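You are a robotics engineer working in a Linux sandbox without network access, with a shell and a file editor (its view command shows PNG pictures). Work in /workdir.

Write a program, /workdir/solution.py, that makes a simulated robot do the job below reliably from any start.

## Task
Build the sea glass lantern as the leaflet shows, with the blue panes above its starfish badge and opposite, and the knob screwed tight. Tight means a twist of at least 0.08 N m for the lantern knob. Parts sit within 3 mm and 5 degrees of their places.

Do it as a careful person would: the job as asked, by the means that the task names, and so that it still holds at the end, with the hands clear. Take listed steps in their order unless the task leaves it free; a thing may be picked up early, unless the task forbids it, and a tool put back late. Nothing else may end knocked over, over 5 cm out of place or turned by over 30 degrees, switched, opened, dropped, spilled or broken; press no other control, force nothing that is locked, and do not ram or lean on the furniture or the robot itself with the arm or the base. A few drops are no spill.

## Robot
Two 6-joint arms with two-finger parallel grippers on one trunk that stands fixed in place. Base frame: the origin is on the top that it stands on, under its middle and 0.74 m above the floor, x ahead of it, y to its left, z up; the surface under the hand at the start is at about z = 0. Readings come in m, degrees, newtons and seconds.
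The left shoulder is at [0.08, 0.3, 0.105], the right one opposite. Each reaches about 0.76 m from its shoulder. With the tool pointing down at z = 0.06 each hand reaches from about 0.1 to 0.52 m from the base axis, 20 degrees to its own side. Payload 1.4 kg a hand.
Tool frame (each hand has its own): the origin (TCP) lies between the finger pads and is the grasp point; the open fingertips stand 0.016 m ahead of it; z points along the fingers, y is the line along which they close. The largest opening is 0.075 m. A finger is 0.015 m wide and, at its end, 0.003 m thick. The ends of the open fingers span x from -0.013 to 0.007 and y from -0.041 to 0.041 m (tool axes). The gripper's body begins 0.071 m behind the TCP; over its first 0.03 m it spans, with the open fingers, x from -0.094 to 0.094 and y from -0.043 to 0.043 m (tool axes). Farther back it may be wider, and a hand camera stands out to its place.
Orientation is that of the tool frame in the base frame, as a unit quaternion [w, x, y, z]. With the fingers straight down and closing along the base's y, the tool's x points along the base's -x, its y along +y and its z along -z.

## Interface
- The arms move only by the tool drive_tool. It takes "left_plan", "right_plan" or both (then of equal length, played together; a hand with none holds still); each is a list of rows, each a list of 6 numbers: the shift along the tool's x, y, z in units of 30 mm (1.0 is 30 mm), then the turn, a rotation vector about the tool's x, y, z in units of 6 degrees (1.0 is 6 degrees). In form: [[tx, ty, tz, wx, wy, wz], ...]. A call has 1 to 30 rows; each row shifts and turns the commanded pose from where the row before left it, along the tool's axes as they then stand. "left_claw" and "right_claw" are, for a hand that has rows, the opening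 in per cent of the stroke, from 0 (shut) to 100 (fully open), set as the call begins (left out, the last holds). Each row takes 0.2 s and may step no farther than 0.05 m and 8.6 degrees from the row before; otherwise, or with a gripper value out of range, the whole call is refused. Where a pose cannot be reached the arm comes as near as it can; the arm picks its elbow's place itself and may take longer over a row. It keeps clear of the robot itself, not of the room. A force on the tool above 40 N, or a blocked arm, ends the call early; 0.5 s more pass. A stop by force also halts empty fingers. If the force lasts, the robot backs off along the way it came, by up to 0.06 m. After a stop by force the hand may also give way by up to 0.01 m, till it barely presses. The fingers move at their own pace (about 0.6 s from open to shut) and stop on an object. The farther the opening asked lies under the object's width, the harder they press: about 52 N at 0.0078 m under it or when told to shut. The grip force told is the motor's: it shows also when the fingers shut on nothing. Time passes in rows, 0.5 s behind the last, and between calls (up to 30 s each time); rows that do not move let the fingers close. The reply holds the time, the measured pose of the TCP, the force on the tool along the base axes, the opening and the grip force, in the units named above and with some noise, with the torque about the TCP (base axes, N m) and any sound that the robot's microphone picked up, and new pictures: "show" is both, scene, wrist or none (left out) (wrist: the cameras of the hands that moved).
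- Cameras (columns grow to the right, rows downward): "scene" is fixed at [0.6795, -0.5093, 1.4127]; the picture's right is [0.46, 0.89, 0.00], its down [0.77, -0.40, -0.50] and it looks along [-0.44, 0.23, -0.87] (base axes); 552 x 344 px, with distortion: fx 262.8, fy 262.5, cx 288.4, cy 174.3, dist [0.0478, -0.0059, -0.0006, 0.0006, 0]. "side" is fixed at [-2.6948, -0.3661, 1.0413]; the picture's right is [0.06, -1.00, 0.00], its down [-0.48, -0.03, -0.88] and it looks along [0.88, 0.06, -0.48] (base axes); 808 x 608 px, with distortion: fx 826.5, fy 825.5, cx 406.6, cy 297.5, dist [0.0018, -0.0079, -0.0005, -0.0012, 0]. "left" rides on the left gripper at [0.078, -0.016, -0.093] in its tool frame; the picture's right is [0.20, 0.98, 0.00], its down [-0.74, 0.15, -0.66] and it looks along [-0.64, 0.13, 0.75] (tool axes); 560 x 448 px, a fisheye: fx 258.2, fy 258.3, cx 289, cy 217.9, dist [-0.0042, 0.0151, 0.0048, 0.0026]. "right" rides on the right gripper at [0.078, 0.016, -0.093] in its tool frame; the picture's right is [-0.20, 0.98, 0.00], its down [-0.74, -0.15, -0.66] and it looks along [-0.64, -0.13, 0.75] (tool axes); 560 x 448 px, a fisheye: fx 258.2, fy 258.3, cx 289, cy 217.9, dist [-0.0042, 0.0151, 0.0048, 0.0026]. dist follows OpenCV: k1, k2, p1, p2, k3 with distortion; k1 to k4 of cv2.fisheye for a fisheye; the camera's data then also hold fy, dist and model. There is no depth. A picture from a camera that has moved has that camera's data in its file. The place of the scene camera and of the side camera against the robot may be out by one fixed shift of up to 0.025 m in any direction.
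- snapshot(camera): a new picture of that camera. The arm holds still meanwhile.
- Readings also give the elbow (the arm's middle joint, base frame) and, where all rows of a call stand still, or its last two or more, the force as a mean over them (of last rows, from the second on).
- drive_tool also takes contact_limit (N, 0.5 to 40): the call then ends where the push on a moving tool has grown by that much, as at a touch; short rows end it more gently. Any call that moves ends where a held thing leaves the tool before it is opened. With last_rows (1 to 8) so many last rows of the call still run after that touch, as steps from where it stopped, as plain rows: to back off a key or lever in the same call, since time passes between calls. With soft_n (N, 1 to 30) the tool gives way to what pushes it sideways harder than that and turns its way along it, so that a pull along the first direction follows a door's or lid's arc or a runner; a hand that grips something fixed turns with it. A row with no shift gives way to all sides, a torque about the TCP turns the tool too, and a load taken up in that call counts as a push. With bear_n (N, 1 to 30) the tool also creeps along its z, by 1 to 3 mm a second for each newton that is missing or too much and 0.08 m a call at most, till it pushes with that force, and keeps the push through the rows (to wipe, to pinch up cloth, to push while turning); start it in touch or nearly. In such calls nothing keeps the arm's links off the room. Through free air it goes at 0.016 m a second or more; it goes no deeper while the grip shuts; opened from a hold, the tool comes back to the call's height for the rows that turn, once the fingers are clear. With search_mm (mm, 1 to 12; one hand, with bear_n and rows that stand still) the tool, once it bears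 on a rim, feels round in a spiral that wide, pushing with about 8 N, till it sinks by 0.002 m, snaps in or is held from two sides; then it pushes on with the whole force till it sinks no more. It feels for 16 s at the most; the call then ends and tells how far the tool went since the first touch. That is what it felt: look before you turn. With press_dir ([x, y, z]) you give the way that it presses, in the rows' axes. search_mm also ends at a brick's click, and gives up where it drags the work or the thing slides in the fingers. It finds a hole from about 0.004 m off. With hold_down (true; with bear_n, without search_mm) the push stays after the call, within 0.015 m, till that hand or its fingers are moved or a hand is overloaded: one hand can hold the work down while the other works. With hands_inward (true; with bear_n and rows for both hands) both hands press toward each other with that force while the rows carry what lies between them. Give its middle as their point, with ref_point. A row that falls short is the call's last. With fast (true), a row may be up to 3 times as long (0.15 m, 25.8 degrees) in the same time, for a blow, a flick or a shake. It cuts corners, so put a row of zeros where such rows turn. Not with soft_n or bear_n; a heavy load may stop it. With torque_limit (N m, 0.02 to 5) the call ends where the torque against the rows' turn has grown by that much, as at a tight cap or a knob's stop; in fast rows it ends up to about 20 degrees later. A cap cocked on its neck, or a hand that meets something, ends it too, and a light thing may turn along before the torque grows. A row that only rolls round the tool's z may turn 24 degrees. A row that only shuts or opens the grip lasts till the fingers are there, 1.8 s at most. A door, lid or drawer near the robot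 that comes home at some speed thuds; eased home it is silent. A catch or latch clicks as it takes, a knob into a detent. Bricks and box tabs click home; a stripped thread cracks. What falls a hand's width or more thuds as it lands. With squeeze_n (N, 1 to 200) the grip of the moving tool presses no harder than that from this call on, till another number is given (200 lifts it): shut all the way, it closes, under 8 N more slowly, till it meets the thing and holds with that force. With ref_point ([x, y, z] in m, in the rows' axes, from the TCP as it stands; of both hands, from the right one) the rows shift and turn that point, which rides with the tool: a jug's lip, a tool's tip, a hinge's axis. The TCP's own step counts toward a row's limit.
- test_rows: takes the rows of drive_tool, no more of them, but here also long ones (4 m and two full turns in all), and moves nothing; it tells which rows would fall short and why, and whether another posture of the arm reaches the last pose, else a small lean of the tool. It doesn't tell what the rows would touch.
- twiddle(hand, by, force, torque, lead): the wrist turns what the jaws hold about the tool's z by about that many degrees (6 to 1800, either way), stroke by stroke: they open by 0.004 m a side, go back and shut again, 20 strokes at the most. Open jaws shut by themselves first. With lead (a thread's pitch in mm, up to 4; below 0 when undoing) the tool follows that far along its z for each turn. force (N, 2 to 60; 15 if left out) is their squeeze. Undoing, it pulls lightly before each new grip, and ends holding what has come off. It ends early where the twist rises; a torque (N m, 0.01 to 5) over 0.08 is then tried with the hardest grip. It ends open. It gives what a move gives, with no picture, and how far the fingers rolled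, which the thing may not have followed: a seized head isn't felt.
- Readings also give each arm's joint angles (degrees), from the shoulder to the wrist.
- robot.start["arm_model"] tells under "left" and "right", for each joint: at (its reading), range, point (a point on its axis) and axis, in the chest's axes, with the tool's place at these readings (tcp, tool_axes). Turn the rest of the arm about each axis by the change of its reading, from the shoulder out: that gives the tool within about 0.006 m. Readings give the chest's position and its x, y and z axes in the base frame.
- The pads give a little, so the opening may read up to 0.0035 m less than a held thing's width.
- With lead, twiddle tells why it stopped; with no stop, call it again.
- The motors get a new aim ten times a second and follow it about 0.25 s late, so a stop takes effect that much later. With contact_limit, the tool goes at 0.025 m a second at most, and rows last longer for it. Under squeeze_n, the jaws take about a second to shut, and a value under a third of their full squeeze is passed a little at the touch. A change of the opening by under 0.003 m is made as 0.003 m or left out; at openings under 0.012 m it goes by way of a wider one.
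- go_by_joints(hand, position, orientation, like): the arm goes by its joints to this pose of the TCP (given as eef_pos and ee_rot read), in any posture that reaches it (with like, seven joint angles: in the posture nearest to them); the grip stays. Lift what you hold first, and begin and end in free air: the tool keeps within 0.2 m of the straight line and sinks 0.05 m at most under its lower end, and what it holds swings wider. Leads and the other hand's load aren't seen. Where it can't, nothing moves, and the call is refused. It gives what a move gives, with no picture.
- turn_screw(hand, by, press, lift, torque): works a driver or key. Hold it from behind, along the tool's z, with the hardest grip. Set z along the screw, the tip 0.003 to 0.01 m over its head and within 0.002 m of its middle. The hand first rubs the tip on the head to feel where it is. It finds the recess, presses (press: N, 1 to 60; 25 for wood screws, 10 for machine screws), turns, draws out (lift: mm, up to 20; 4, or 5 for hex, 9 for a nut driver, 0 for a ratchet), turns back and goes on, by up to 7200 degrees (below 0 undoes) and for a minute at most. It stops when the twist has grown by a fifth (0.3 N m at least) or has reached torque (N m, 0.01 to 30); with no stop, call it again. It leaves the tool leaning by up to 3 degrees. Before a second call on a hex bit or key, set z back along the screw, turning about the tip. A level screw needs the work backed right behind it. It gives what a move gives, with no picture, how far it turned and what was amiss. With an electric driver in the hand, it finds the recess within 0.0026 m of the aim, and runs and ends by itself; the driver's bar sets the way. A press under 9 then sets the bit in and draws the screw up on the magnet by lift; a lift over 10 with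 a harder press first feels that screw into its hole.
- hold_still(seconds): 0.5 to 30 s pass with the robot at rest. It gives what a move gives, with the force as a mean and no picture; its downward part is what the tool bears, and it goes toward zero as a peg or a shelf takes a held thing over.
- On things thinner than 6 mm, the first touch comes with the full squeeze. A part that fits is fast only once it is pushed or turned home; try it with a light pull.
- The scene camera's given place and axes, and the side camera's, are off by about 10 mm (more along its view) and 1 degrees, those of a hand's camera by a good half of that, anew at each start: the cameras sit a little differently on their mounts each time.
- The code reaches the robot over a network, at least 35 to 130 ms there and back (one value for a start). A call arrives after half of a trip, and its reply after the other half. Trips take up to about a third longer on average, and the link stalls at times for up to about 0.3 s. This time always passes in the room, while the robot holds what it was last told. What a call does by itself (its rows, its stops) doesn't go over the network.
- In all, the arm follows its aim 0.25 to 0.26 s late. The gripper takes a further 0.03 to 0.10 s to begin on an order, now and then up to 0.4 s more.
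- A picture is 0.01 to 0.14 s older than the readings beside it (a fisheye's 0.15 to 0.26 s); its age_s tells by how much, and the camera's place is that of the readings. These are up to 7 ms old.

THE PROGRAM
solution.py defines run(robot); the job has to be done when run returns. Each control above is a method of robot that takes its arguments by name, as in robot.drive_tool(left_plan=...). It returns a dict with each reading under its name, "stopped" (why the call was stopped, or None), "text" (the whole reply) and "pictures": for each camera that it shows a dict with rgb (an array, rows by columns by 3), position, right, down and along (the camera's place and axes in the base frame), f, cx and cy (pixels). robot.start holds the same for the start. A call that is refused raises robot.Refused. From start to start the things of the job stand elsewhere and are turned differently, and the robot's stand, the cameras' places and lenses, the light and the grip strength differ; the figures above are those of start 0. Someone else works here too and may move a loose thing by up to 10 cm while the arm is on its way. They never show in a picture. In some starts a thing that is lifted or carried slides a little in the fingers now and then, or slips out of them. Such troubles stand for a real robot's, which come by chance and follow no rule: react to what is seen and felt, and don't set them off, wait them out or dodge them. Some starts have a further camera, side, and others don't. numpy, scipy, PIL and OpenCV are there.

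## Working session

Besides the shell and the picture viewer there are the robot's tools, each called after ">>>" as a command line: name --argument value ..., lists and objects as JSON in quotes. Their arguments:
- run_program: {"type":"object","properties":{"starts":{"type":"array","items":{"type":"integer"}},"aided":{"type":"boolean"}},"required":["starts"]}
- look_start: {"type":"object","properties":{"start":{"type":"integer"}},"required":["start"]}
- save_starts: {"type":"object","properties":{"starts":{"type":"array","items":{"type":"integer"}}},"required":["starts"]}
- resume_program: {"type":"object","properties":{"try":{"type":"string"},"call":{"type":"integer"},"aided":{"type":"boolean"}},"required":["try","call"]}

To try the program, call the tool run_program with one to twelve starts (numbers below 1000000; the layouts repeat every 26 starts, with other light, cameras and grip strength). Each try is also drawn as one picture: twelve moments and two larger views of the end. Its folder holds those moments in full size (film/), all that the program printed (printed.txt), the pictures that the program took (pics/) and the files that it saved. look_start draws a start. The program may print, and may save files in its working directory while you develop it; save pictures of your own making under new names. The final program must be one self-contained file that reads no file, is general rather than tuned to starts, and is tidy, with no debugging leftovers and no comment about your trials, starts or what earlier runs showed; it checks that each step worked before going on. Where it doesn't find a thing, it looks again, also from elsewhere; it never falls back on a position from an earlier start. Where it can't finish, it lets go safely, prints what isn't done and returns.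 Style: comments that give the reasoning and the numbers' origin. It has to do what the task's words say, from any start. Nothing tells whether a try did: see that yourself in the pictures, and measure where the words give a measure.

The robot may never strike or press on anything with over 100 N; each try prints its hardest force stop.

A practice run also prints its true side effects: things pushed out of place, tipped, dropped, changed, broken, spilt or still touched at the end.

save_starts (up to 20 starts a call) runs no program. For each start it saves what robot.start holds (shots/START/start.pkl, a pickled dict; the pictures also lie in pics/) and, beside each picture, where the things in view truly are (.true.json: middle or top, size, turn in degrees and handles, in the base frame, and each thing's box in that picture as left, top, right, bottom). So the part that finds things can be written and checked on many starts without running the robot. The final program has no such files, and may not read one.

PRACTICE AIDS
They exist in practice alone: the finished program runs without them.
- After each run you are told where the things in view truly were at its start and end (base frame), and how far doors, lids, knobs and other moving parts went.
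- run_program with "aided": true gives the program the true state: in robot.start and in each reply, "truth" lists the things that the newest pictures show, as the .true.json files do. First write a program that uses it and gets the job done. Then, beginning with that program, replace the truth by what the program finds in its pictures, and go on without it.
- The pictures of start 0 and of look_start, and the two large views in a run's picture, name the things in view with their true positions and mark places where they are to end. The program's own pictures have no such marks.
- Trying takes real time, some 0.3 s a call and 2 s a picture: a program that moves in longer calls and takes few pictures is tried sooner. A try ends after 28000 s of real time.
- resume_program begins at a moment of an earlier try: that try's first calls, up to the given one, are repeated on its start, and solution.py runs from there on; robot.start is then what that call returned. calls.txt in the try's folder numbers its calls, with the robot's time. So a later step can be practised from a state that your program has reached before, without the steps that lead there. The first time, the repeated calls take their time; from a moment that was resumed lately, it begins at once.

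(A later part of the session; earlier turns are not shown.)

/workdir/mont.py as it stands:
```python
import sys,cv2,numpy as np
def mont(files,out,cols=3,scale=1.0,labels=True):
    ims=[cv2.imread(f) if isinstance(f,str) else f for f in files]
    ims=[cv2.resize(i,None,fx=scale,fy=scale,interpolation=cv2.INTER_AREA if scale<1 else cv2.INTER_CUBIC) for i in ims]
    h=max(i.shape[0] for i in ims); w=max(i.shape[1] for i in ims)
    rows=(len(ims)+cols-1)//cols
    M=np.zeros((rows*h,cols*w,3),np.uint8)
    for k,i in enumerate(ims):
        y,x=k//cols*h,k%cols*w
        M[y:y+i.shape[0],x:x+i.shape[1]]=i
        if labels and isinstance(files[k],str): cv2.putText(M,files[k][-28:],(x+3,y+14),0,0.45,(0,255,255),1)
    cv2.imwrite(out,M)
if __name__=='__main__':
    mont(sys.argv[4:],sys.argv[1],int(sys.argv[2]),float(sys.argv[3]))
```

```bash
cd /workdir; cat src/k_arm.py src/l_kit.py src/m_grip.py
```

```text
# ----------------------------------------------------------------------------------------------
# Driving the right arm.
# ----------------------------------------------------------------------------------------------

class Trouble(Exception):
    """A step did not go as it should."""


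class Arm:
    """The joints are springs with dry friction. Rows go on from the pose last commanded, so that
    pose is kept track of, and each joint's command is led by what friction and weight take off."""
    STIFFNESS = np.array([300, 380, 380, 16, 20, 11]) * DEG        # N m per degree (measured)

    def __init__(self, robot, world, planner):
        self.robot, self.world, self.planner = robot, world, planner
        self.chain, self.tool = world.chain, world.tool
        self.aim = self.tool.q.copy()       # the joint angles of the commanded pose
        self.lead = np.zeros(6)             # the part of them that is meant for friction
        self.lag = np.array([0.03, 0.12, 0.09, 0.6, 0.6, 0.6])     # degrees that friction takes
        self.droop = np.zeros(6)            # and that weight adds; both are learnt on the way
        self.reply = robot.start
        self.held, self.grasp = None, 0.0   # the thing in the fingers, and their opening on it

    @property
    def opening(self):
        return self.reply["right_grip_width"]

    @property
    def load(self):
        return self.held and (self.held.shape, self.held.local)

    def take(self, reply):
        self.reply = reply
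        self.world.note(reply)

    def send(self, rows, **options):
        try:
            self.take(self.robot.drive_tool(right_plan=np.round(rows, 5).tolist(), **options))
        except self.robot.Refused as refusal:
            self.relax()
            raise Trouble(f"a move was refused ({refusal})") from None
        debug_call(self, rows, options)
        stopped = self.reply["stopped"]
        if stopped:
            self.relax()
            self.take(self.robot.hold_still(seconds=1))     # fingers that lost their load shut
            debug_call(self, [], {"hold": 1})
        if self.held and self.opening < self.grasp / 2:
            thing, self.held = self.held, None
            self.world.lose(thing)
            raise Trouble(f"the {thing.name} slipped out of the fingers")
        if stopped:
            raise Trouble(stopped)

    def anchor(self):
        """Rows are relative, so the pose commanded drifts off the one kept track of, by some 2 mm
        in 50 calls. An absolute order sets it anew."""
        T, like = self.chain.links(self.aim)[0], np.array(self.reply["right_joint angles"])
        like[self.chain.used] = self.aim
        x, y, z, w = Rotation.from_matrix(T[:3, :3]).as_quat()
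        with suppress(self.robot.Refused):
            self.take(self.robot.go_by_joints(hand="right", position=T[:3, 3].tolist(),
                                              orientation=[w, x, y, z], like=like.tolist()))
            debug_call(self, [], {"sync": 1})

    def relax(self):
        """Commands the pose at which the arm stands, so that it presses on nothing."""
        self.aim, self.lead = self.tool.q.copy(), np.zeros(6)
        self.anchor()

    def run(self, aims, rest=0, **options):
        """Commands these joint angles, one for each row, and then stands for some rows."""
        poses = self.chain.links(np.vstack([self.aim, *aims]))[0]
        rows = [to_twist(inv(a) @ b) / np.repeat([30 * MM, 6 * DEG], 3)
                for a, b in zip(poses, poses[1:])] + [np.zeros(6)] * rest
        for first in range(0, len(rows), 30):
            if len(aims):
                self.aim = aims[min(first + 30, len(aims)) - 1]
            last = first + 30 >= len(rows)
            self.send(rows[first:first + 30],
                      **{k: v for k, v in options.items() if last or k != "show"})

    def follow(self, route, pace=35 * MM, rest=1, touching=False, wait=0, **options):
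        """Goes along straight lines in joint space, by this much for each row."""
        aims, at, real = [self.aim] * wait, self.aim - self.lead + self.droop, self.tool.q
        for goal in route:
            way = self.chain.links(np.linspace(at, goal, 9))[0]
            steps = np.array([to_twist(inv(a) @ b) for a, b in zip(way, way[1:])])
            count = 8 * max(np.linalg.norm(steps[:, :3], axis=1).max() / pace,
                            np.linalg.norm(steps[:, 3:], axis=1).max() / min(7 * DEG, pace / 0.2))
            count = max(int(np.ceil(count)), int(np.abs(goal - at).max() / 10) + 1)
            move = goal - real
            self.lead = np.where(np.abs(move) > 0.1, self.lag * np.sign(move),
                                 self.lead.clip(-0.6 * self.lag, 0.6 * self.lag))
            aims += list(np.linspace(at, goal, count + 1)[1:] + self.lead - self.droop)
            at = real = goal
        self.run(aims, rest, **options)
        if not touching:
            miss = (np.abs(move) > 0.5) * (self.tool.q - at).clip(-0.3, 0.3)
            debug_trail(self, move, pace)
            self.droop += 0.25 * miss
            self.lag[3:] = (self.lag - 0.08 * miss * np.sign(move))[3:].clip(0.2, 1)

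    def straight(self, goals, step=10 * MM):
        """The joint angles along straight lines through poses of the tool."""
        start, poses = self.tool.pose(), []
        for goal in np.reshape(goals, (-1, 4, 4)):
            twist = to_twist(inv(start) @ goal)
            count = int(max(np.linalg.norm(twist[:3]) / step, np.linalg.norm(twist[3:]) / (4 * DEG)))
            poses += [blend(start, goal, (k + 1) / (count + 1)) for k in range(count + 1)]
            start = goal
        route, reached = self.planner.solve(np.array(poses), self.tool.q, 2.0)
        if not reached.all():
            raise Trouble("the arm cannot go straight there")
        return route

    def slide(self, goals, pace=12 * MM, **options):
        self.follow(self.straight(goals, pace), 1.2 * pace, **options)

    def nudge(self, point, step, rest=3, **options):
        """Shifts a point that rides on the tool with the three large joints alone, which follow
        to 0.5 mm, while friction holds the wrist."""
        q = self.tool.q
        move = np.linalg.solve(self.planner.lever(q, apply(inv(self.tool.pose()), point))[1], step)
        lead = np.r_[np.where(np.abs(move) > 0.05, self.lag[:3] * np.sign(move), self.lead[:3]), 0, 0, 0]
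        goal = np.r_[self.aim[:3] + move + (lead - self.lead)[:3], (q - self.droop)[3:]]
        self.lead = lead
        count = int(np.linalg.norm(step) / (2 * MM)) + 1
        self.run(np.linspace(self.aim, goal, count + 1)[1:], rest, **options)

    def strain(self, q, force):
        """By how many degrees the joints give way when the tool pushes with a force."""
        J = self.chain.jacobian(q + self.tool.bend(q), self.tool.mount)[1]
        return J[:3].T @ force / DEG / self.STIFFNESS

    def travel(self, goal, opening=None, **options):
        """Goes to joint angles by a free way; empty fingers take the opening on the way."""
        self.anchor()
        wide = max(self.opening, opening or 0)
        for margin in (20 * MM, 10 * MM):
            route = self.planner.path(self.tool.q, goal, wide, self.load, margin)
            if route is not None:
                break
        else:
            raise Trouble("no free way")
        if opening is not None:
            options["right_claw"] = self.claw(opening)
        self.follow(route, **options)

    def claw(self, opening):
        return float(np.clip(100 * opening / STROKE, 0, 100))

    def open(self, opening):
        self.held = None
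        self.run([], 2, right_claw=self.claw(opening))

    def shut(self, squeeze):
        self.run([], 6, right_claw=0, squeeze_n=squeeze)

    def look(self, *doubted):
        """Learns from the picture of the last call, or from a new one."""
        if "right" not in (self.reply.get("pictures") or {}):
            self.run([], 2, show="wrist")
        shot = self.world.shot(self.reply)
        self.world.observe(shot, doubted)
        debug_look(self, shot)
        return shot


# ----------------------------------------------------------------------------------------------
# Finding the kit.
# ----------------------------------------------------------------------------------------------

# Stances (azimuth, reach, height, tilt, roll) from which the camera sees all that the arm can
# reach. They lie high over the tallest part, so they are safe before anything has been seen.
SURVEY = [(-15, 0.22, 0.18, 12, 0), (25, 0.24, 0.18, 12, 0), (65, 0.22, 0.18, 12, 0),
          (45, 0.33, 0.21, 28, 20), (15, 0.33, 0.21, 28, 0), (-10, 0.38, 0.21, 28, -20)]
SECOND_SURVEY = [(-45, 0.28, 0.2, 22, 0), (0, 0.3, 0.2, 22, 25), (35, 0.17, 0.17, 5, 0),
                 (85, 0.2, 0.18, 12, 0), (65, 0.33, 0.21, 28, 0), (-25, 0.42, 0.22, 35, 0)]


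class Kit:
    """The things on the bench. The base's axes are turned so that its badge faces along -y."""

    def __init__(self, world, arm):
        self.world, self.arm = world, arm
        self.surveys, self.racks = [SURVEY, SECOND_SURVEY], {}
        # Up first, then round.
        rise = arm.planner.stance(arm.tool.q[0], 0.26, 0.185, 15, 0)
        arm.follow(arm.planner.solve(rise[None])[0], rest=0, right_claw=arm.claw(8 * MM))
        self.shots = self.survey(self.surveys.pop(0))
        self.base = self.insist("base", self.find_base)
        self.insist("starfish badge", self.find_badge)
        self.find("leaflet", leaflet_shape(), needed=False)
        # Large things first: once known, they are masked out in the search for the others.
        self.roof = self.find("roof", roof_shape())
        self.frame = self.find("top frame", frame_shape())
        self.panes = self.find_board("pane", PANE_RACKS, pane_shape("glass"), PANE_SEATS)
        self.posts = self.find_board("post", POST_RACKS, post_shape(), POST_SEATS)
        self.holder = self.find("candle holder", holder_shape())
        self.candle = self.find("candle", candle_shape())
        self.knob = self.find("knob", knob_shape())
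        for thing in (self.roof, self.frame, self.holder, self.candle, self.knob):
            world.settle(thing)
        self.sort_panes()

    def visit(self, postures, *doubted):
        """Pictures from each of these postures that the arm finds a way to."""
        shots = []
        for q in postures:
            with suppress(Trouble):
                self.arm.travel(q, rest=3, show="wrist")
                shots.append(self.arm.look(*doubted))
        return shots

    def survey(self, stances):
        planner = self.arm.planner
        q = planner.solve(np.array([planner.stance(*stance) for stance in stances]))[0]
        return self.visit(q[planner.clearance(q, self.arm.opening, planner.obstacles()) > 20 * MM])

    def inspect(self, thing):
        return self.visit(self.arm.planner.vantages(thing, self.arm.opening), thing)

    def insist(self, name, attempt, needed=True):
        """What the attempt finds in the pictures so far, or else in more from elsewhere."""
        while True:
            found = attempt()
            if found or (not self.surveys and not needed):
                return found
            if not self.surveys:
                raise Trouble(f"the {name} is not to be seen")
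            self.shots += self.survey(self.surveys.pop(0))

    def find_base(self):
        # Till the base has shown how the arm errs, the pictures are too far apart to be joined.
        world, shape = self.world, base_shape()
        for shot in self.shots[1:] + self.shots[:1]:
            found = world.seek(shape, [shot], least=0.8)
            if found:
                base = world.add("base", shape)
                order = sorted(self.shots, key=lambda other: np.abs(other.q - shot.q).sum())
                world.place(base, (found[0], order))
                world.floors.append((base, (68 * MM, 68 * MM), DECK * MM))
                spots = MM * np.array([(x, y, DECK) for x in (-55, -35, 0, 35, 55) for y in (-36, 36)])
                white = np.median(world.samples(base, spots, EZ, self.shots)[0], 0)
                world.white = white / white[1]
                return base
        return None

    def find_badge(self):
        """The badge is a blue plate, 40 mm wide, round the starfish in the middle of one side."""
        spots = MM * np.array([(x, -68, z) for x in (-15, -11, 11, 15) for z in (19, 23, 27)])
        for turn in (spin(90 * k) for k in range(4)):
            blue = self.world.samples(self.base, apply(turn, spots), -turn[:3, 1], self.shots)[1]["blue"]
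            if blue.sum() > 0.4 * (len(blue) + 5):
                self.base.turn(turn)
                return True
        return False

    def find(self, name, shape, needed=True):
        found = self.insist(name, lambda: self.world.seek(shape, self.shots), needed)
        if found:
            thing = self.world.add(name, shape)
            self.world.place(thing, found)
            return thing
        return None

    def find_board(self, name, racks, shape, seats):
        """A board is sought together with the four parts that stand in its racks."""
        world = self.world
        found = self.insist(name + " board",
                            lambda: world.seek(board_shape(racks, shape, seats), self.shots))
        board = world.add(name + " board", board_shape(racks))
        parts = [world.add(name, shape, board, seat, spread(np.array([1.5, 0.7, 0.3]), 1))
                 for seat in seats]
        world.place(board, found, parts)
        world.floors.append((board, (130 * MM, 120 * MM), BOARD * MM))
        self.racks[name] = board
        return parts

    def sort_panes(self):
        spots = MM * np.array([(x, 0, z) for x in range(-32, 33, 8) for z in range(30, 88, 8)])
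        blueness = []
        for pane in self.panes:
            faces = [self.world.samples(pane, spots, side * EY, self.shots)[1] for side in (-1, 1)]
            blue, green = (sum(face[colour].sum() for face in faces) for colour in ("blue", "green"))
            blueness.append((blue + 1) / (blue + green + 2))
        debug("blueness", np.round(blueness, 2))
        for rank, k in enumerate(np.argsort(blueness)):
            colour = "green" if rank < 2 else "blue"
            self.panes[k].name, self.panes[k].shape = colour + " pane", pane_shape(colour)

    def refind(self, thing, guesses=()):
        """Looks closely at where a thing was, and then all round, for where it is now. What rides
        on it is sought with it."""
        world = self.world
        riders, before = world.riders(thing), thing.pose()
        shape = thing.shape
        if riders:
            shape = Shape(period=360)
            for member in (thing, *riders):
                shape.include(member.shape, inv(before) @ member.pose())
            shape.finish()
        least = 0.7 if thing is self.base else 0.55
        for stances in (SURVEY, SECOND_SURVEY, None):
            shots = self.inspect(thing)
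            found = shots and world.seek(shape, shots, [thing, *riders],
                                         apply(thing.pose(), shape.middle),
                                         [thing.pose(), *guesses], least)
            if found:
                break
            if stances is None:
                raise Trouble(f"the {thing.name} is not to be seen")
            shots = self.survey(stances)
            found = shots and world.seek(shape, shots, [thing, *riders], least=least)
            if found:
                thing.put(None, found[0], slack(thing, 4, 5))
        T, shots = found
        # Of the turns at which it looks the same, the one nearest to how it stood.
        T = max(T @ turns_of(thing.shape), key=lambda turned: turned[:3, 0] @ before[:3, 0])
        moved = np.linalg.norm(apply(T, shape.middle) - apply(before, shape.middle))
        debug("refind", thing.name, "moved %.1f" % (moved / MM), "tilt %.0f" % angle_between(T[:3, 2], EZ))
        if shape.loose and not riders or moved > 8 * MM:
            world.place(thing, (T, shots), riders)
            world.settle(thing)


# ----------------------------------------------------------------------------------------------
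# Ways to hold each part, places to put it, and the choice among them.
# ----------------------------------------------------------------------------------------------

def grip(tilt, lowest, across=0.0):
    """The hand in a part's axes: closing along y round y = across, leaning by tilt, with the
    fingers' lowest point at a height (mm)."""
    T = spin(180 - tilt, EY)
    tips = apply(T, MM * np.array([(7, 0, 16), (-13, 0, 16)]))
    return shift(-apply(T, (0, 0, 6 * MM))[0], across * MM, lowest * MM - tips[:, 2].min()) @ T


def turning_grips(height, most=150):
    """Grips for a part that is not upright: the fingers' ends close on its axis, at a height."""
    return [(shift(z=height * MM) @ spin(180 - tilt, EY) @ shift(2 * MM, 0, -10 * MM), 1)
            for tilt in range(-most, most + 1, 15)]


class Handling:
    """grips: (hand in the part's axes, cost); `turning` ones serve only to lay it down anew.
    width: of the part between the pads; gap: how much wider they open; squeeze (N); lift: how far
    it must go straight up to be free; play: how exactly it must meet its seat."""

    def __init__(self, shape, grips, turning, width, gap, squeeze, lift, play):
        balls = hand_probe(round(width) + 4)
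        rows = [(T, cost, k < len(grips)) for k, (T, cost) in enumerate(grips + turning)
                if (shape.distance(apply(T, balls[:, :3])) > balls[:, 3] / 2).all()]
        self.grips, self.costs, self.final = map(np.array, zip(*rows))
        self.width, self.open, self.squeeze = width * MM, (width + gap) * MM, squeeze
        self.lift, self.play = lift * MM, play * MM


HOLDER = Handling(holder_shape(), [(grip(tilt, low), abs(tilt) / 10 + (low - 8) / 2)
                                   for tilt in range(-30, 41, 10) for low in (8, 12)],
                  turning_grips(11), width=50, gap=22, squeeze=25, lift=15, play=0.6)
CANDLE = Handling(candle_shape(), [(grip(tilt, 23), abs(tilt) / 10) for tilt in range(-50, 61, 10)],
                  turning_grips(24), width=38, gap=26, squeeze=20, lift=15, play=0.7)
# The arm cannot hold the hand upright at the height of the posts' tops, so it leans.
POST = Handling(post_shape(), [(grip(tilt, low), tilt / 25 + low / 15)
                               for tilt in range(30, 72, 2) for low in (96, 86, 76, 66, 56)]
                + [(T, 12) for T, _ in turning_grips(75, 60)],
                turning_grips(60, 120), width=18, gap=24, squeeze=200, lift=24, play=0.5)
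PANE = Handling(pane_shape("glass"), [(grip(tilt, low), abs(tilt) / 30 + (70 - low) / 30)
                                      for tilt in range(-50, 66, 5) for low in (70, 60, 50, 40)],
                [], width=4, gap=18, squeeze=40, lift=22, play=0.7)
FRAME = Handling(frame_shape(), [(grip(tilt, 1.5, PITCH * side), abs(tilt) / 15)
                                 for tilt in range(-30, 46, 5) for side in (-1, 1)],
                 [], width=24, gap=20, squeeze=50, lift=15, play=0.7)
ROOF = Handling(roof_shape(), [(grip(tilt, 36), abs(tilt) / 15) for tilt in range(-30, 56, 5)],
                [], width=35.8, gap=26, squeeze=40, lift=15, play=0.7)
KNOB = Handling(knob_shape(), [(grip(tilt, 9), abs(tilt - 35) / 15) for tilt in range(20, 66, 5)],
                turning_grips(19), width=27.5, gap=26, squeeze=20, lift=15, play=0.6)


class Seat:
    """A part's pose in a frame (a thing; None: the table). In mm above that: entry, where it meets
    what guides it; clear, where it can touch nothing; drop, from where it may be left to fall."""

    def __init__(self, frame, local, entry=0.0, clear=0.0, drop=0.0):
        self.frame, self.local = frame, local
        self.entry, self.clear, self.drop = entry * MM, max(entry, clear) * MM, drop * MM

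    def origin(self):
        return np.eye(4) if self.frame is None else self.frame.pose()

    def pose(self, x=0.0, y=0.0, z=0.0):
        return self.origin() @ shift(x, y, z) @ self.local

    def miss(self, thing):
        """How far off a thing is, along the frame's axes."""
        return (inv(self.origin()) @ thing.pose())[:3, 3] - self.local[:3, 3]

    def skew(self, thing):
        """By how many degrees a thing is turned out of the seat, as far as that shows."""
        R, period = (inv(self.pose()) @ thing.pose())[:3, :3], thing.shape.period
        return max(angle_between(R[:, 2], EZ), abs(wrap(heading(R[:, 0]), period)) if period else 0)


def turns_of(shape):
    return np.array([spin(a) for a in np.arange(0, 360, shape.period or 15)])


def rate_grips(planner, thing, T, handling, grips, rise, drop=0.0):
    """The cost of each (turn, grip) for a part at pose T that also has to be carried `rise`
    straight up from there; and the height, up to `drop`, at which the hand would let go."""
    hands = (T @ turns_of(thing.shape)[:, None] @ grips).reshape(-1, 4, 4)
    obstacles = planner.obstacles([thing])
    cost, let_go = np.full(len(hands), np.inf), np.zeros(len(hands))
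    # The fingers have to point downward and close about level.
    left = np.flatnonzero((hands[:, 2, 2] < -0.2) & (np.abs(hands[:, 2, 1]) < 0.45))
    top, room = np.zeros((len(hands), 6)), np.zeros(len(hands))
    if len(left):
        top[left], reached = planner.solve(shift(z=rise) @ hands[left])
        left = left[reached]
        room[left] = planner.clearance(top[left], handling.width, obstacles)
        left = left[room[left] > 1 * MM]
    for height in np.arange(0, drop + MM, 10 * MM):
        if not len(left):
            break
        q, reached = planner.solve(shift(z=height) @ hands[left], top[left])
        gap = np.min([room[left]] + [planner.clearance(q, opening, obstacles)
                                     for opening in (handling.width, handling.open)], 0)
        spare = np.minimum(planner.spare(q), planner.spare(top[left]))
        own = 0.06 * np.maximum(10 - spare, 0) ** 2 + 0.12 * np.maximum(6 - gap / MM, 0) ** 2 \
            + 0.15 * height / MM + 0.002 * np.abs(q[:, 4:] - (90, 0)).sum(1) \
            + 15 * np.abs(hands[left, 2, 1])
        better = reached & (gap > 0.5 * MM) & (own < cost[left])
        cost[left[better]], let_go[left[better]] = own[better], height
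        left = left[~(reached & (gap > 4 * MM))]
    return cost.reshape(-1, len(grips)), let_go.reshape(-1, len(grips))


def rate_seat(planner, thing, seat, handling, grips):
    return rate_grips(planner, thing, seat.pose(), handling, grips, seat.clear + 4 * MM, seat.drop)
```

```bash
cd /workdir; cat src/n_move.py src/o_job.py
```

```text
# ----------------------------------------------------------------------------------------------
# Picking up and putting in. Nothing is forced: the soft wrist would let a pushed part turn in the
# pads, so each part is lined up by sight, and its progress downward tells whether it goes in.
# ----------------------------------------------------------------------------------------------

# Where a part is tried if it does not go in, in steps of 2.5 times its play.
PROBES = np.array([(0, 0), (0, 0), (1, 0), (-1, 0), (0, 1), (0, -1), (1, 1), (-1, -1), (1, -1), (-1, 1)])


class Mover:
    def __init__(self, world, arm):
        self.world, self.arm, self.planner = world, arm, arm.planner

    def aside(self, hand, opening):
        """The roomiest straight way for the open hand, from this pose out into free air: poses
        7.5 mm apart, the last one's joint angles, and the least room on the way."""
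        planner, best, choice = self.planner, -np.inf, None
        obstacles = planner.obstacles()
        back, distances = -hand[:3, 2], 7.5 * MM * np.arange(1, 15)
        for k, way in enumerate((back, unit(back + EZ), EZ, unit(back + unit(back * (1, 1, 0))))):
            poses = np.array([shift(*way * distance) @ hand for distance in distances])
            q, reached = planner.solve(poses)
            room = np.where(reached, planner.clearance(q, opening, obstacles), -np.inf)
            least = np.minimum.accumulate(room)
            worth = np.minimum(least, 5 * MM) + 0.3 * np.minimum(room, 20 * MM) \
                - 0.02 * np.abs(distances - 45 * MM) - 0.2 * MM * k
            end = 3 + worth[3:].argmax()
            if worth[end] > best:
                best, choice = worth[end], (poses[:end + 1], q[end], least[end])
        if choice is None:
            raise Trouble("no straight way for the hand")
        return choice

    def confirm(self, thing, least):
        self.arm.look(thing)
        if thing.fit.seen > 8 and thing.fit.match < least:
            raise Trouble(f"the {thing.name} is not where it was")

    def centre(self, hand):
        """Makes up for what friction has left of a move to this pose of the hand."""
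        pads = apply(self.world.tool.pose(), 6 * MM * EZ)
        miss = apply(hand, 6 * MM * EZ) - pads
        debug("grip miss", miss / MM)
        if np.abs(miss).max() > 1.5 * MM:
            self.arm.nudge(pads, miss, rest=1)

    def reach(self, thing, handling, hold, least=0.75):
        """Brings the open fingers round a thing, with two looks on the way."""
        arm = self.arm
        arm.travel(self.aside(thing.pose() @ hold, handling.open)[1], handling.open, rest=3, show="wrist")
        self.confirm(thing, least)
        way, _, room = self.aside(thing.pose() @ hold, handling.open)
        if room < 0:
            raise Trouble(f"no room for the fingers at the {thing.name}")
        arm.slide(way[2], rest=3, show="wrist")
        self.confirm(thing, least)
        arm.slide(thing.pose() @ hold, 6 * MM, rest=2)
        self.centre(thing.pose() @ hold)

    def clasp(self, thing, handling, squeeze):
        self.arm.shut(squeeze)
        # The pads give, so the opening reads up to 3.5 mm under the width.
        if not max(handling.width - 5 * MM, handling.width / 2) < self.arm.opening < handling.width + 3 * MM:
            raise Trouble(f"the fingers did not close on the {thing.name}")

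    def pick(self, thing, handling, hold, least):
        arm, world = self.arm, self.world
        self.reach(thing, handling, hold, least)
        self.clasp(thing, handling, handling.squeeze)
        thing.hand_over(world.hand)
        arm.held, arm.grasp = thing, arm.opening
        thing.loosen(in_pads(thing, (0.7, 2, 0.7), (2, 1, 2)))
        arm.slide(shift(z=handling.lift) @ world.tool.pose(), 6 * MM, rest=3, show="wrist", touching=True)
        arm.look()
        debug("in hand", to_twist(hold @ thing.local) / np.repeat([MM, DEG], 3), "opening", arm.opening)

    def hold(self, thing):
        """The hand in the axes of the thing that it holds."""
        return inv(self.world.hand.local @ thing.local)

    def over(self, thing, seat, offset, height):
        """The joint angles that hold the thing this far above where it is clear of its seat. The
        wrist stands as it must at the entry, so only the large joints are left to move."""
        hold = self.hold(thing)
        q, reached = self.planner.solve((seat.pose(*offset, seat.entry) @ hold)[None], leeway=2)
        if not reached[0]:
            raise Trouble(f"the arm cannot hold the {thing.name} over its place")
        return self.planner.raised(q[0], inv(hold)[:3, 3], seat.clear - seat.entry + height)

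    def arrive(self, thing, handling, seat):
        """Carries the thing to above its seat, and returns the height at which to let go. The arm
        ends a long move up to 8 mm off. A slide in the fingers calls for a new plan."""
        for _ in range(3):
            cost, let_go = rate_seat(self.planner, thing, seat, handling, self.hold(thing)[None])
            if not np.isfinite(cost.min()):
                raise Trouble(f"the {thing.name} cannot be put in as it is held")
            seat.local, hold = seat.local @ turns_of(thing.shape)[cost.argmin()], self.hold(thing)
            self.arm.travel(self.over(thing, seat, (0, 0), 20 * MM), rest=3, show="wrist")
            self.arm.look()
            debug_miss("arrive", thing, seat)
            if np.abs(to_twist(inv(hold) @ self.hold(thing)) / np.repeat([MM, DEG], 3)).max() < 4:
                break
        group = [] if seat.frame is None else [seat.frame, *self.world.riders(seat.frame)]
        seen = np.array([member.fit.seen for member in group])
        if seen.sum() > 20 and seen @ [member.fit.match for member in group] < 0.55 * seen.sum():
            raise Trouble(f"the {seat.frame.name} is not where it was")
        return let_go[cost.argmin(), 0]

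    def nudge_to(self, thing, seat, spot):
        """Nudges the held thing toward a spot above its seat; returns what is left."""
        foot = thing.pose()[:3, 3]
        self.arm.nudge(foot, seat.pose(*spot)[:3, 3] - foot)
        debug_miss("nudge %.0f" % (spot[2] / MM), thing, seat)
        return seat.miss(thing) - spot

    def line_up(self, thing, handling, seat, offset):
        """Brings the held thing to 2 mm over the entry; False if something is in its way."""
        self.arm.follow([self.over(thing, seat, offset, 7 * MM)], 4 * MM, rest=3, show="wrist",
                        touching=True)
        self.arm.look()
        debug_miss("hover", thing, seat)
        for height in sorted({seat.clear, seat.entry}, reverse=True):
            for count in range(4):
                miss = self.nudge_to(thing, seat, np.r_[offset, height + 2 * MM])
                if np.abs(miss[:2]).max() < handling.play and miss[2] < 1.2 * MM:
                    break
                if count and miss[2] > 2.5 * MM:
                    return False
        return True

    def lower(self, thing, seat, offset, let_go):
        """Lowers the lined-up thing to the height at which to let go; False if it sticks."""
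        for depth in (2 * MM, 6 * MM):
            if depth < seat.entry + 1 * MM:
                if self.nudge_to(thing, seat, np.r_[offset, seat.entry - depth])[2] > 3 * MM:
                    return False
        # A long way has a check half way down. At the end the thing is aimed 1 mm too deep.
        way = seat.entry - let_go
        for height in [seat.entry - 25 * MM] * int(way > 40 * MM) + [let_go - 1 * MM]:
            self.arm.slide(seat.pose(z=height) @ self.hold(thing), 4 * MM, rest=3, show="wrist",
                           touching=True)
            self.arm.look()
            debug_miss("down %.0f" % (height / MM), thing, seat)
            miss = seat.miss(thing)
            if miss[2] - height > np.clip(way / 2, 4 * MM, 10 * MM) + 1 * MM \
                    or seat.entry and (np.hypot(*miss[:2]) > 5 * MM or seat.skew(thing) > 5):
                return False
        return True

    def draw_out(self, thing, seat):
        height = seat.miss(thing)[2]
        if height < seat.clear - 8 * MM:
            self.arm.slide(seat.pose(z=seat.clear + 2 * MM) @ self.hold(thing), 5 * MM, touching=True)

    def put(self, thing, handling, seat, goes_in=None):
        """Puts the held thing into its seat, and draws the hand back."""
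        let_go = self.arrive(thing, handling, seat)
        for offset in 2.5 * handling.play * PROBES:
            debug("TRIAL", offset / MM)
            if self.line_up(thing, handling, seat, offset) \
                    and (goes_in or self.lower)(thing, seat, offset, let_go):
                break
            self.draw_out(thing, seat)
        else:
            self.arm.follow([self.over(thing, seat, (0, 0), 15 * MM)], 4 * MM, touching=True)
            raise Trouble(f"the {thing.name} does not go in")
        self.arm.open(handling.open)
        if seat.entry:
            thing.put(seat.frame, seat.local, slack(thing, 0.8, 0.8))
        else:
            thing.hand_over(seat.frame)
            thing.loosen(slack(thing, 2, 2))
        self.withdraw()
        self.arm.look(thing)
        debug_miss("left", thing, seat)

    def withdraw(self):
        self.arm.slide(self.aside(self.world.tool.pose(), self.arm.opening)[0][-1], rest=3, show="wrist")


# ----------------------------------------------------------------------------------------------
# The job, in the leaflet's order.
# ----------------------------------------------------------------------------------------------

DETOUR = 25         # what it costs to lay a part down and grip it anew
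TWIST = 0.11        # N m: the 0.08 asked for, and the noise of the torque reading


class Job:
    def __init__(self, robot):
        self.world = World(robot.start)
        self.planner = Planner(self.world, robot.start)
        self.arm = Arm(robot, self.world, self.planner)
        self.mover = Mover(self.world, self.arm)
        self.kit = None
        self.random = np.random.default_rng(0)
        self.todo = []

    # Choosing grips, and places to lay a part down.

    def free_spots(self, thing):
        """The two roomiest level places within easy reach, between the arm's foot and the kit."""
        world, foot = self.world, self.world.chain.points[0]
        x, y = np.meshgrid(*[np.arange(-0.4, 0.4, 0.015)] * 2)
        spots = np.c_[x.ravel(), y.ravel(), 0 * x.ravel()] + foot * (1, 1, 0)
        known = ConvexHull(np.vstack([foot] + [apply(top.pose(), top.shape.corners)
                                               for top, _, _ in world.floors])[:, :2]).equations
        spots = spots[(spots[:, :2] @ known[:, :2].T + known[:, 2]).max(1) < -20 * MM]
        spots[:, 2] = world.floor(spots)
        radius = thing.shape.radius
        steps = np.ptp([world.floor(spots + (radius + 10 * MM) * rot(EZ * a * DEG)[:, 0])
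                        for a in range(0, 360, 30)] + [spots[:, 2]], axis=0)
        spots = spots[(steps == 0) & (spots[:, 2] <= BOARD * MM)]
        room = np.min([shape.distance(apply(inv(T), spots + (0, 0, 0.06)))
                       for shape, T in self.planner.fixed], 0) - 0.04
        for other in set(world.things) - {thing}:
            points = apply(other.pose(), other.shape.cloud)
            points = thin(points[points[:, 2] > (BOARD + 4) * MM, :2], 10 * MM)
            room = np.minimum(room, np.linalg.norm(spots[:, None, :2] - points, axis=2).min(1))
        reach = np.linalg.norm((spots - foot)[:, :2], axis=1)
        worth = np.minimum(room - radius, 0.07) - 0.4 * np.abs(reach - 0.29)
        worth[room < radius + 15 * MM] = -np.inf
        chosen = []
        while len(chosen) < 2 and np.isfinite(worth).any():
            chosen.append(spots[worth.argmax()])
            worth[np.linalg.norm(spots - chosen[-1], axis=1) < 0.08] = -np.inf
        return chosen

    def rests(self, thing, handling):
        """Where a part can be laid down: in its empty racks, or on free spots."""
        rests = []
        if handling in (POST, PANE):
            name, seats, depth = ("post", POST_SEATS, 16) if handling is POST else ("pane", PANE_SEATS, 14)
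            rests = [Seat(self.kit.racks[name], local, depth) for local in seats]
            others = [other for other in self.world.things if other is not thing and other.shape.loose]
            rests = [rest for rest in rests
                     if all(np.linalg.norm(rest.miss(other)) > 25 * MM for other in others)]
        if handling is not PANE:
            shape = thing.shape
            poses = [shape.resting(yaw, tilt) for tilt in shape.tilts[handling is POST:2]
                     for yaw in range(0, 360 if tilt else max(shape.period, 1), 30)]
            rests += [Seat(None, shift(*spot) @ T) for spot in self.free_spots(thing) for T in poses]
        return rests

    def choose(self, thing, handling, seat, whim):
        """The grip to take, and where to go with it: to the seat, or to a rest from which there
        is a grip for the seat. `whim` mixes the costs up, so that a failure is not repeated."""
        planner, grips = self.planner, handling.grips
        if not thing.shape.period:      # a round part's y axis is taken level
            thing.turn(spin(heading(thing.pose()[2, :2])))
        start = rate_grips(planner, thing, thing.pose(), handling, grips, handling.lift)[0]
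        end = np.where(handling.final, rate_seat(planner, thing, seat, handling, grips)[0].min(0), np.inf)
        costs = handling.costs + whim * self.random.random(len(grips))
        stops, goals = [start.min(0), end], [None, seat]
        if (stops[0] + end + costs).min() > DETOUR:
            goals += self.rests(thing, handling)
            stops += [rate_seat(planner, thing, rest, handling, grips)[0].min(0) for rest in goals[2:]]
        legs = np.array(stops)[:, None] + stops + costs
        length, after = dijkstra(legs.min(2) + DETOUR, indices=1, return_predecessors=True)
        if not np.isfinite(length[0]):
            raise Trouble(f"the hand finds no way to take the {thing.name} to its place")
        k = legs[0, after[0]].argmin()
        debug("choose", thing.name, "cost %.1f" % (length[0] - DETOUR), "tilt %.0f" % (angle_between(grips[k][:3, 2], -EZ) * np.sign(grips[k][0, 2])), "height %.0f" % (grips[k][2, 3] / MM), "goal", after[0], goals[after[0]].pose()[:3, 2:].T.ravel().round(2))
        thing.turn(turns_of(thing.shape)[start[:, k].argmin()])
        return grips[k], goals[after[0]]

    def park(self, thing, handling):
        """Lays the held part down where that is easiest."""
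        hold = self.mover.hold(thing)[None]
        rests = self.rests(thing, handling)
        costs = [rate_seat(self.planner, thing, rest, handling, hold)[0].min() for rest in rests]
        for k in np.argsort(costs)[:3]:
            with suppress(Trouble):
                self.mover.put(thing, handling, rests[k])
            if not self.arm.held:
                return
        raise Trouble(f"no place to lay the {thing.name} down")

    # Fitting one part.

    def seated(self, thing, seat):
        """Whether the last picture shows the part in its seat, well within the limits."""
        return thing in self.world.things and thing.fit.seen > 8 and thing.fit.match > 0.7 \
            and np.linalg.norm(seat.miss(thing)) < 2.8 * MM and seat.skew(thing) < 4

    def recover(self, thing, handling, seat):
        """Frees the hand, and looks for where things are now."""
        arm, kit = self.arm, self.kit
        if arm.held:
            self.park(thing, handling)
        else:
            arm.open(max(handling.open, arm.opening))
            with suppress(Trouble):
                self.mover.withdraw()
        if thing.parent in kit.racks.values():
            kit.refind(thing.parent)
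        kit.refind(thing, [seat.pose()])
        kit.refind(kit.base)

    def fit(self, thing, handling, seat):
        debug("=====", thing.name)
        troubles = []
        if thing.shape.radius < SMALL:
            self.kit.refind(thing)      # how a small part lies shows only from near by
        while len(troubles) < 6:
            try:
                hold, goal = self.choose(thing, handling, seat, 3 * len(troubles))
                self.mover.pick(thing, handling, hold, 0.6 if troubles else 0.75)
                self.mover.put(thing, handling, goal, self.catches if goal.frame is self.kit.roof else None)
                if goal is not seat:
                    troubles.append("it does not stay as it is laid down")
                    self.kit.refind(thing)
                    continue
                if not self.seated(thing, seat):
                    self.kit.inspect(thing)
                if not self.seated(thing, seat):
                    raise Trouble("it does not sit in its place")
            except Trouble as trouble:
                debug("TROUBLE", trouble)
                troubles.append(trouble)
                self.recover(thing, handling, seat)
            if self.seated(thing, seat):
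                thing.hand_over(seat.frame)
                return
        raise Trouble(f"{thing.name}: {troubles[-1]}")

    # The knob.

    def knob_height(self):
        """Looks, and tells how far the knob is over the roof's cap."""
        knob, roof = self.kit.knob, self.kit.roof
        roof.loosen(slack(roof, (1, 1, 0.3), (0.3, 0.3, 1)))        # its play in the frame
        self.arm.look(roof)
        return (inv(roof.pose()) @ knob.pose())[2, 3] - CAP * MM

    def catches(self, knob, seat, offset, _):
        """Sets the knob on the stud. If the thread has caught, a light pull lifts the roof too."""
        mover, roof = self.mover, self.kit.roof
        mover.nudge_to(knob, seat, np.r_[offset, -0.5 * MM])
        debug("landed", self.knob_height() / MM)
        resting, before = roof.local, seat.pose(z=-0.5 * MM)
        mover.nudge_to(knob, seat, np.r_[offset, 6 * MM])
        roof.loosen(slack(roof, (0.5, 0.5, 3), 1.5))
        height = self.knob_height()
        debug("pulled", height / MM, "roof", (roof.local[2, 3] - resting[2, 3]) / MM)
        roof.put(self.kit.base, resting, slack(roof, 0.5, 0.3))
        if height > 10 * MM:
            return False
        self.arm.nudge(knob.pose()[:3, 3], (before - knob.pose())[:3, 3])
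        return True

    def sweep(self):
        """The grip and the headings of the widest stroke that the arm has round the knob."""
        knob, planner, best = self.kit.knob, self.planner, []
        headings = np.arange(180, -180, -5)
        for hold in (grip(tilt, 9) for tilt in (30, 35, 40, 45)):
            hands = np.array([shift(*knob.pose()[:3, 3]) @ spin(a) @ hold for a in headings])
            q, reached = planner.solve(hands, leeway=-1)
            reached &= planner.clearance(q, 45 * MM, planner.obstacles([knob])) > 2 * MM
            ends = np.flatnonzero(np.diff(np.r_[0, reached, 0])).reshape(-1, 2)
            for first, last in ends:
                if last - first > len(best) + 2:
                    best, choice = headings[first:last], hold
        if len(best) < 7:
            raise Trouble("the arm has no room to turn the knob")
        debug("sweep", best[0], best[-1], angle_between(choice[:3, 2], -EZ))
        return choice, best

    def tighten(self):
        """The hand cannot stand upright over the lantern, so it swings round the knob, leaning,
        stroke by stroke. The thread has 6 turns of 1 mm. Once the knob is tight the pads slip on
        it, at 0.007 N m for each newton of squeeze, which spares the thread."""
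        arm, mover, kit, knob = self.arm, self.mover, self.kit, self.kit.knob
        hold, headings = self.sweep()

        def hands():
            axis = apply(kit.roof.pose(), knob.local[2, 3] * EZ)
            return np.array([shift(*axis) @ spin(a) @ hold for a in headings])

        knob.turn(spin(headings[0] - heading(knob.pose()[:3, 0])))
        mover.reach(knob, KNOB, hold)
        free, tight, turned = [], 0, 0
        while tight < 2:
            if turned > 10 * 360:
                raise Trouble("the knob does not come tight")
            mover.clasp(knob, KNOB, 30 if turned < 7.5 * 360 else 45)
            route = self.planner.solve(hands(), leeway=2)[0]
            # A push of 1.5 N keeps the roof down.
            arm.follow([q + arm.strain(q, -1.5 * EZ) for q in route], rest=2, touching=True)
            turned += headings[0] - headings[-1]
            # The reading holds the joints' friction too, which the free strokes have shown.
            torque = arm.reply["right_torque"][2]
            arm.follow(route[-2::-1], rest=2, touching=True, wait=2, right_claw=arm.claw(42 * MM))
            arm.anchor()
            knob.loosen(slack(knob, 0.5, 0.5))
            height = self.knob_height()
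            debug("stroke", turned, "torque", torque, "height %.1f" % (height / MM), "match %.2f" % knob.fit.match)
            if free and height < 3.2 * MM and torque - np.median(free) > TWIST:
                tight += 1
            else:
                free, tight = free + [torque], 0
            if tight < 2:
                mover.centre(hands()[0])
        mover.withdraw()

    # The whole.

    def steps(self):
        """Each part with its handling and its seat. Far ones go in before near ones, which would
        be in the arm's way. The heights are those measured on the built lantern."""
        kit, base, foot = self.kit, self.kit.base, self.world.chain.points[0]

        def outward(items):
            return sorted(items, key=lambda item: np.linalg.norm((item.pose()[:3, 3] - foot)[:2]))

        steps = [(kit.holder, HOLDER, Seat(base, shift(z=DECK * MM), entry=6)),
                 (kit.candle, CANDLE, Seat(kit.holder, shift(z=3 * MM), entry=19))]
        sockets = [Seat(base, shift(x * PITCH * MM, y * PITCH * MM, 14.6 * MM), entry=17.4)
                   for x, y in CORNERS]
        steps += [(post, POST, seat) for post, seat in zip(outward(kit.posts), outward(sockets))][::-1]
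        # A pane has to pass between the posts' pins before it meets their grooves.
        for colour, turns in (("blue", (0, 180)), ("green", (90, 270))):
            slots = [Seat(base, spin(turn) @ shift(0, -PITCH * MM, DECK * MM), entry=95, clear=105, drop=50)
                     for turn in turns]
            panes = [pane for pane in kit.panes if colour in pane.name]
            steps += [(pane, PANE, seat) for pane, seat in zip(outward(panes), outward(slots)[::-1])]
        return steps + [(kit.frame, FRAME, Seat(base, shift(z=127 * MM), entry=10)),
                        (kit.roof, ROOF, Seat(base, shift(z=129 * MM), entry=8)),
                        (kit.knob, KNOB, Seat(kit.roof, shift(z=(CAP + 7.5) * MM), entry=2.5))]

    def build(self):
        if not self.kit:
            self.kit = Kit(self.world, self.arm)
            self.todo = self.steps()
        while self.todo:
            self.fit(*self.todo[0])
            self.todo.pop(0)
            debug_save(self, str(13 - len(self.todo)))
        self.tighten()


def run(robot):
    job = Job(robot)
    try:
        job.build()
    except Trouble as trouble:
        print("not done:", trouble)
        debug("GAVE UP", trouble)
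```

```bash
cd /workdir; cat src/z_debug.py build.py dev.py; ls exp runs | head -100
```

```text
import time as _time
np.set_printoptions(precision=2, suppress=True, linewidth=200)
_log = open("log.txt", "a")
_count = [0, 0]


def debug(*a):
    print(*a, file=_log, flush=True)


def debug_call(arm, rows, options):
    r = arm.reply
    _count[0] += 1
    print(_count[0], r["time"], *arm.tool.q.round(3), *arm.aim.round(3), *r.get("right_mean force", r["right_ft_force"]), *r["right_torque"], file=open("state.txt", "a"))
    text = [l for l in r["text"].split("\n") if l and not l.startswith(("left_", "right_", "chest", "time", "right joints", "left joints", "stops so"))]
    debug("  #%d t%.0f rows %d" % (_count[0], r["time"], len(rows)), " ".join("%s=%s" % (k[:7], v if not isinstance(v, float) else round(v, 1)) for k, v in options.items() if k not in ("show", "press_dir")),
          "F", np.array(r.get("right_mean force", r["right_ft_force"])).round(0), "w %.1f/%.0f" % (r["right_grip_width"] * 1e3, r["right_gripper_force"]), "dq", (arm.tool.q - arm.aim).round(1), " | ".join(dict.fromkeys(text))[:130])


def debug_look(arm, shot):
    _count[1] += 1
    im = cv2.resize(shot.picture.rgb[..., ::-1].astype("u1"), None, fx=2, fy=2, interpolation=cv2.INTER_CUBIC)
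    line = ""
    for t in arm.world.things:
        f = t.fit
        if f.seen > 8:
            line += " %s %.2f" % (t.name.split()[-1][:5], f.match) + ("(%.1f)" % (np.linalg.norm(f.step[:3]) * 1e3) if np.linalg.norm(f.step[:3]) > 0.001 else "")
        if hasattr(f, "outline"):
            for p, m in zip(f.outline.pixels, f.misses):
                cv2.circle(im, tuple(((p + 0.5) * 32 - 8).astype(int)), 16, (0, 255, 0) if abs(m) < 1 else (0, 0, 255), -1, cv2.LINE_AA, 4)
    cv2.imwrite("L%03d.jpg" % _count[1], im)
    debug("   L%d" % _count[1], line)
    import pickle
    pickle.dump(dict(call=_count[0], q=shot.q, camera=arm.world.camera.pose(), mount=arm.world.camera.local, opening=arm.opening, truth=arm.reply.get("truth"),
                     data={k: (np.asarray(v, "u1") if k == "rgb" else v) for k, v in arm.reply["pictures"]["right"].items()},
                     things=[(t.name, t.pose()) for t in arm.world.things]), open("L%03d.pkl" % _count[1], "wb"))


def debug_trail(arm, move, pace):
    print(_count[0], pace, *move.round(2), *(arm.tool.q - arm.aim).round(3), *arm.tool.q.round(1), *(arm.lead - arm.droop).round(3), file=open("trail.txt", "a"))


def debug_save(job, name):
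    import pickle
    class P(pickle.Pickler):
        def persistent_id(self, o):
            if o is job.arm.robot:
                return "robot"
            if isinstance(o, type) and globals().get(o.__name__) is o and o.__module__ == __name__:
                return o.__name__
        def reducer_override(self, o):
            if not isinstance(o, type) and type(o).__module__ == __name__ and not isinstance(o, Exception):
                return object.__new__, (type(o),), o.__dict__
            return NotImplemented
    P(open("ck_%s.pkl" % name, "wb")).dump((job, _count))
    debug("CHECKPOINT", name, "call", _count[0])


def debug_load(robot, path):
    import pickle
    class U(pickle.Unpickler):
        def persistent_load(self, k):
            return robot if k == "robot" else globals()[k]
    job, _count[:] = U(open(path, "rb")).load()
    debug("RESUMED", path, "dq", job.world.chain.read(robot.start) - job.world.tool.q)
    return job


def debug_miss(tag, thing, seat):
    T, H = thing.belief.relation(seat.frame, thing)
    R = rotvec(T[:3, :3] @ seat.local[:3, :3].T) / DEG
    debug("ST", tag, (seat.miss(thing) / MM).round(1), R.round(1), "sd", (np.sqrt(np.diag(H @ thing.belief.cov @ H.T)) / MM)[:3].round(1))


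def debug_wide(thing, fit, wide, scale):
    print(_count[1] + 1, thing.name.split()[-1], "held" if thing.parent is not None and thing.parent.name == "hand" else "free", scale, "seen %.0f match %.2f %.2f score %.1f %.1f" % (fit.seen, fit.match, wide.match, fit.score, wide.score),
          (to_twist(inv(fit.pose) @ wide.pose) / np.repeat([MM, DEG], 3)).round(1), "TAKEN" * bool(wide.match > max(0.7, fit.match) and wide.score > 1.05 * fit.score + 4), file=open("wide.txt", "a"))
"""build.py [final|extra.py ...]: joins src/[a-y]_*.py into solution.py"""
import glob,sys,re
text=''.join(open(f).read() for f in sorted(glob.glob('/workdir/src/[a-y]_*.py')))
if sys.argv[1:]==['final']:
    text=''.join(l for l in text.splitlines(True) if not re.match(r'\s*debug(_\w+)?\(',l))
else:
    text+=open('/workdir/src/z_debug.py').read()+''.join('\n\n'+open(f).read() for f in sys.argv[1:])
compile(text,'solution.py','exec')
open('/workdir/solution.py','w').write(text)
print(len(text.splitlines()),'lines')
import pickle,glob,os,json,sys,time
for f in sorted(glob.glob('/workdir/src/[a-y]_*.py')): exec(compile(open(f).read(),f,'exec'))
from mont import mont
np.set_printoptions(precision=3,suppress=True,linewidth=190)
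def load(run):
    log=pickle.load(open(f'{run}/log.pkl','rb'))
    files={c:sorted(glob.glob(f'{run}/pics/*_{c}.png'))[1:] for c in('left','right')}
    out=[];k={'left':0,'right':0}
    for l in log:
        for c,p in l['pics'].items():
            if c in k:
                f=files[c][k[c]];k[c]+=1
                out.append(dict(file=f,hand=c,meta={**p,'rgb':cv2.imread(f)[...,::-1]},l=l))
    return out
def start(s): return pickle.load(open(f'/workdir/shots/{s}/start.pkl','rb'))
def truth(s):
    th={}
    for k in (s%26,s%26+26):
      for f in glob.glob(f'/workdir/shots/{k}/pics/*.true.json'):
        for t in json.load(open(f))['things']: th[(t['name'],tuple(t['centre']))]=t
    th=list(th.values());names={t['name'] for t in th};dy=-0.07*(s%26 in(4,22))
    def add(n,c,y=-45): 
        if n not in names: th.append(dict(name=n,centre=c,yaw=y,tilt=0))
    add('lantern base',[0.398,-0.175+dy,0.019]);add('brass candle holder',[0.209,-0.063+dy,0.019])
    for n,k,x in(('lantern post board','lantern post',.096),('lantern pane board','mosaic pane',-.0745)):
        P=[t for t in th if t['name'].endswith(k)];c=np.mean([t['centre'] for t in P],0);y=P[0]['yaw']
        add(n,list(c-x*np.array([np.cos(y*DEG),np.sin(y*DEG),0])),y)
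    return th
def draw(pic,outs,scale=2):
    im=cv2.resize(pic.rgb[...,::-1].astype('u1'),None,fx=scale,fy=scale,interpolation=cv2.INTER_CUBIC)
    for o in outs:
        ms=getattr(o,'misses',None);o=getattr(o,'outline',o)
        if not hasattr(o,'pixels'): continue
        for k,p in enumerate(o.pixels):
            col=(0,0,255) if ms is None or not abs(ms[k])<1 else (0,255,0)
            cv2.circle(im,tuple(((p+0.5)*scale*16-8).astype(int)),16,col,-1,cv2.LINE_AA,4)
    return im
def debug(*a): print(*a)
def debug_call(*a): pass
def debug_look(*a): pass
def debug_trail(*a): pass
def debug_save(*a): pass
def debug_trail(*a): pass
def debug_save(*a): pass
class _Robot:
    class Refused(Exception): pass
def ck(path):
    class U(pickle.Unpickler):
        def persistent_load(self, k): return _Robot() if k == "robot" else globals()[k]
    return U(open(path, "rb")).load()[0]
def debug_miss(*a): pass
def debug_wide(*a): pass
exp:
x1.py
x2.py
x3.py
x4.py
x5.py
x6.py
x7.py
x8.py

runs:
002_start1
004_start1
005_start1
005_start3
006_start1
006_start2
007_start0
007_start10
007_start11
007_start16
007_start18
007_start19
007_start20
007_start21
007_start22
007_start25
007_start3
007_start4
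008_start1
008_start2
009_start1
009_start2
010_start1
010_start2
011_start1
012_start1
013_start1
014_start1
014_start2
015_start1
016_start1
017_start1
018_start1
019_start1
020_start1
021_start27
021_start29
021_start30
021_start36
```

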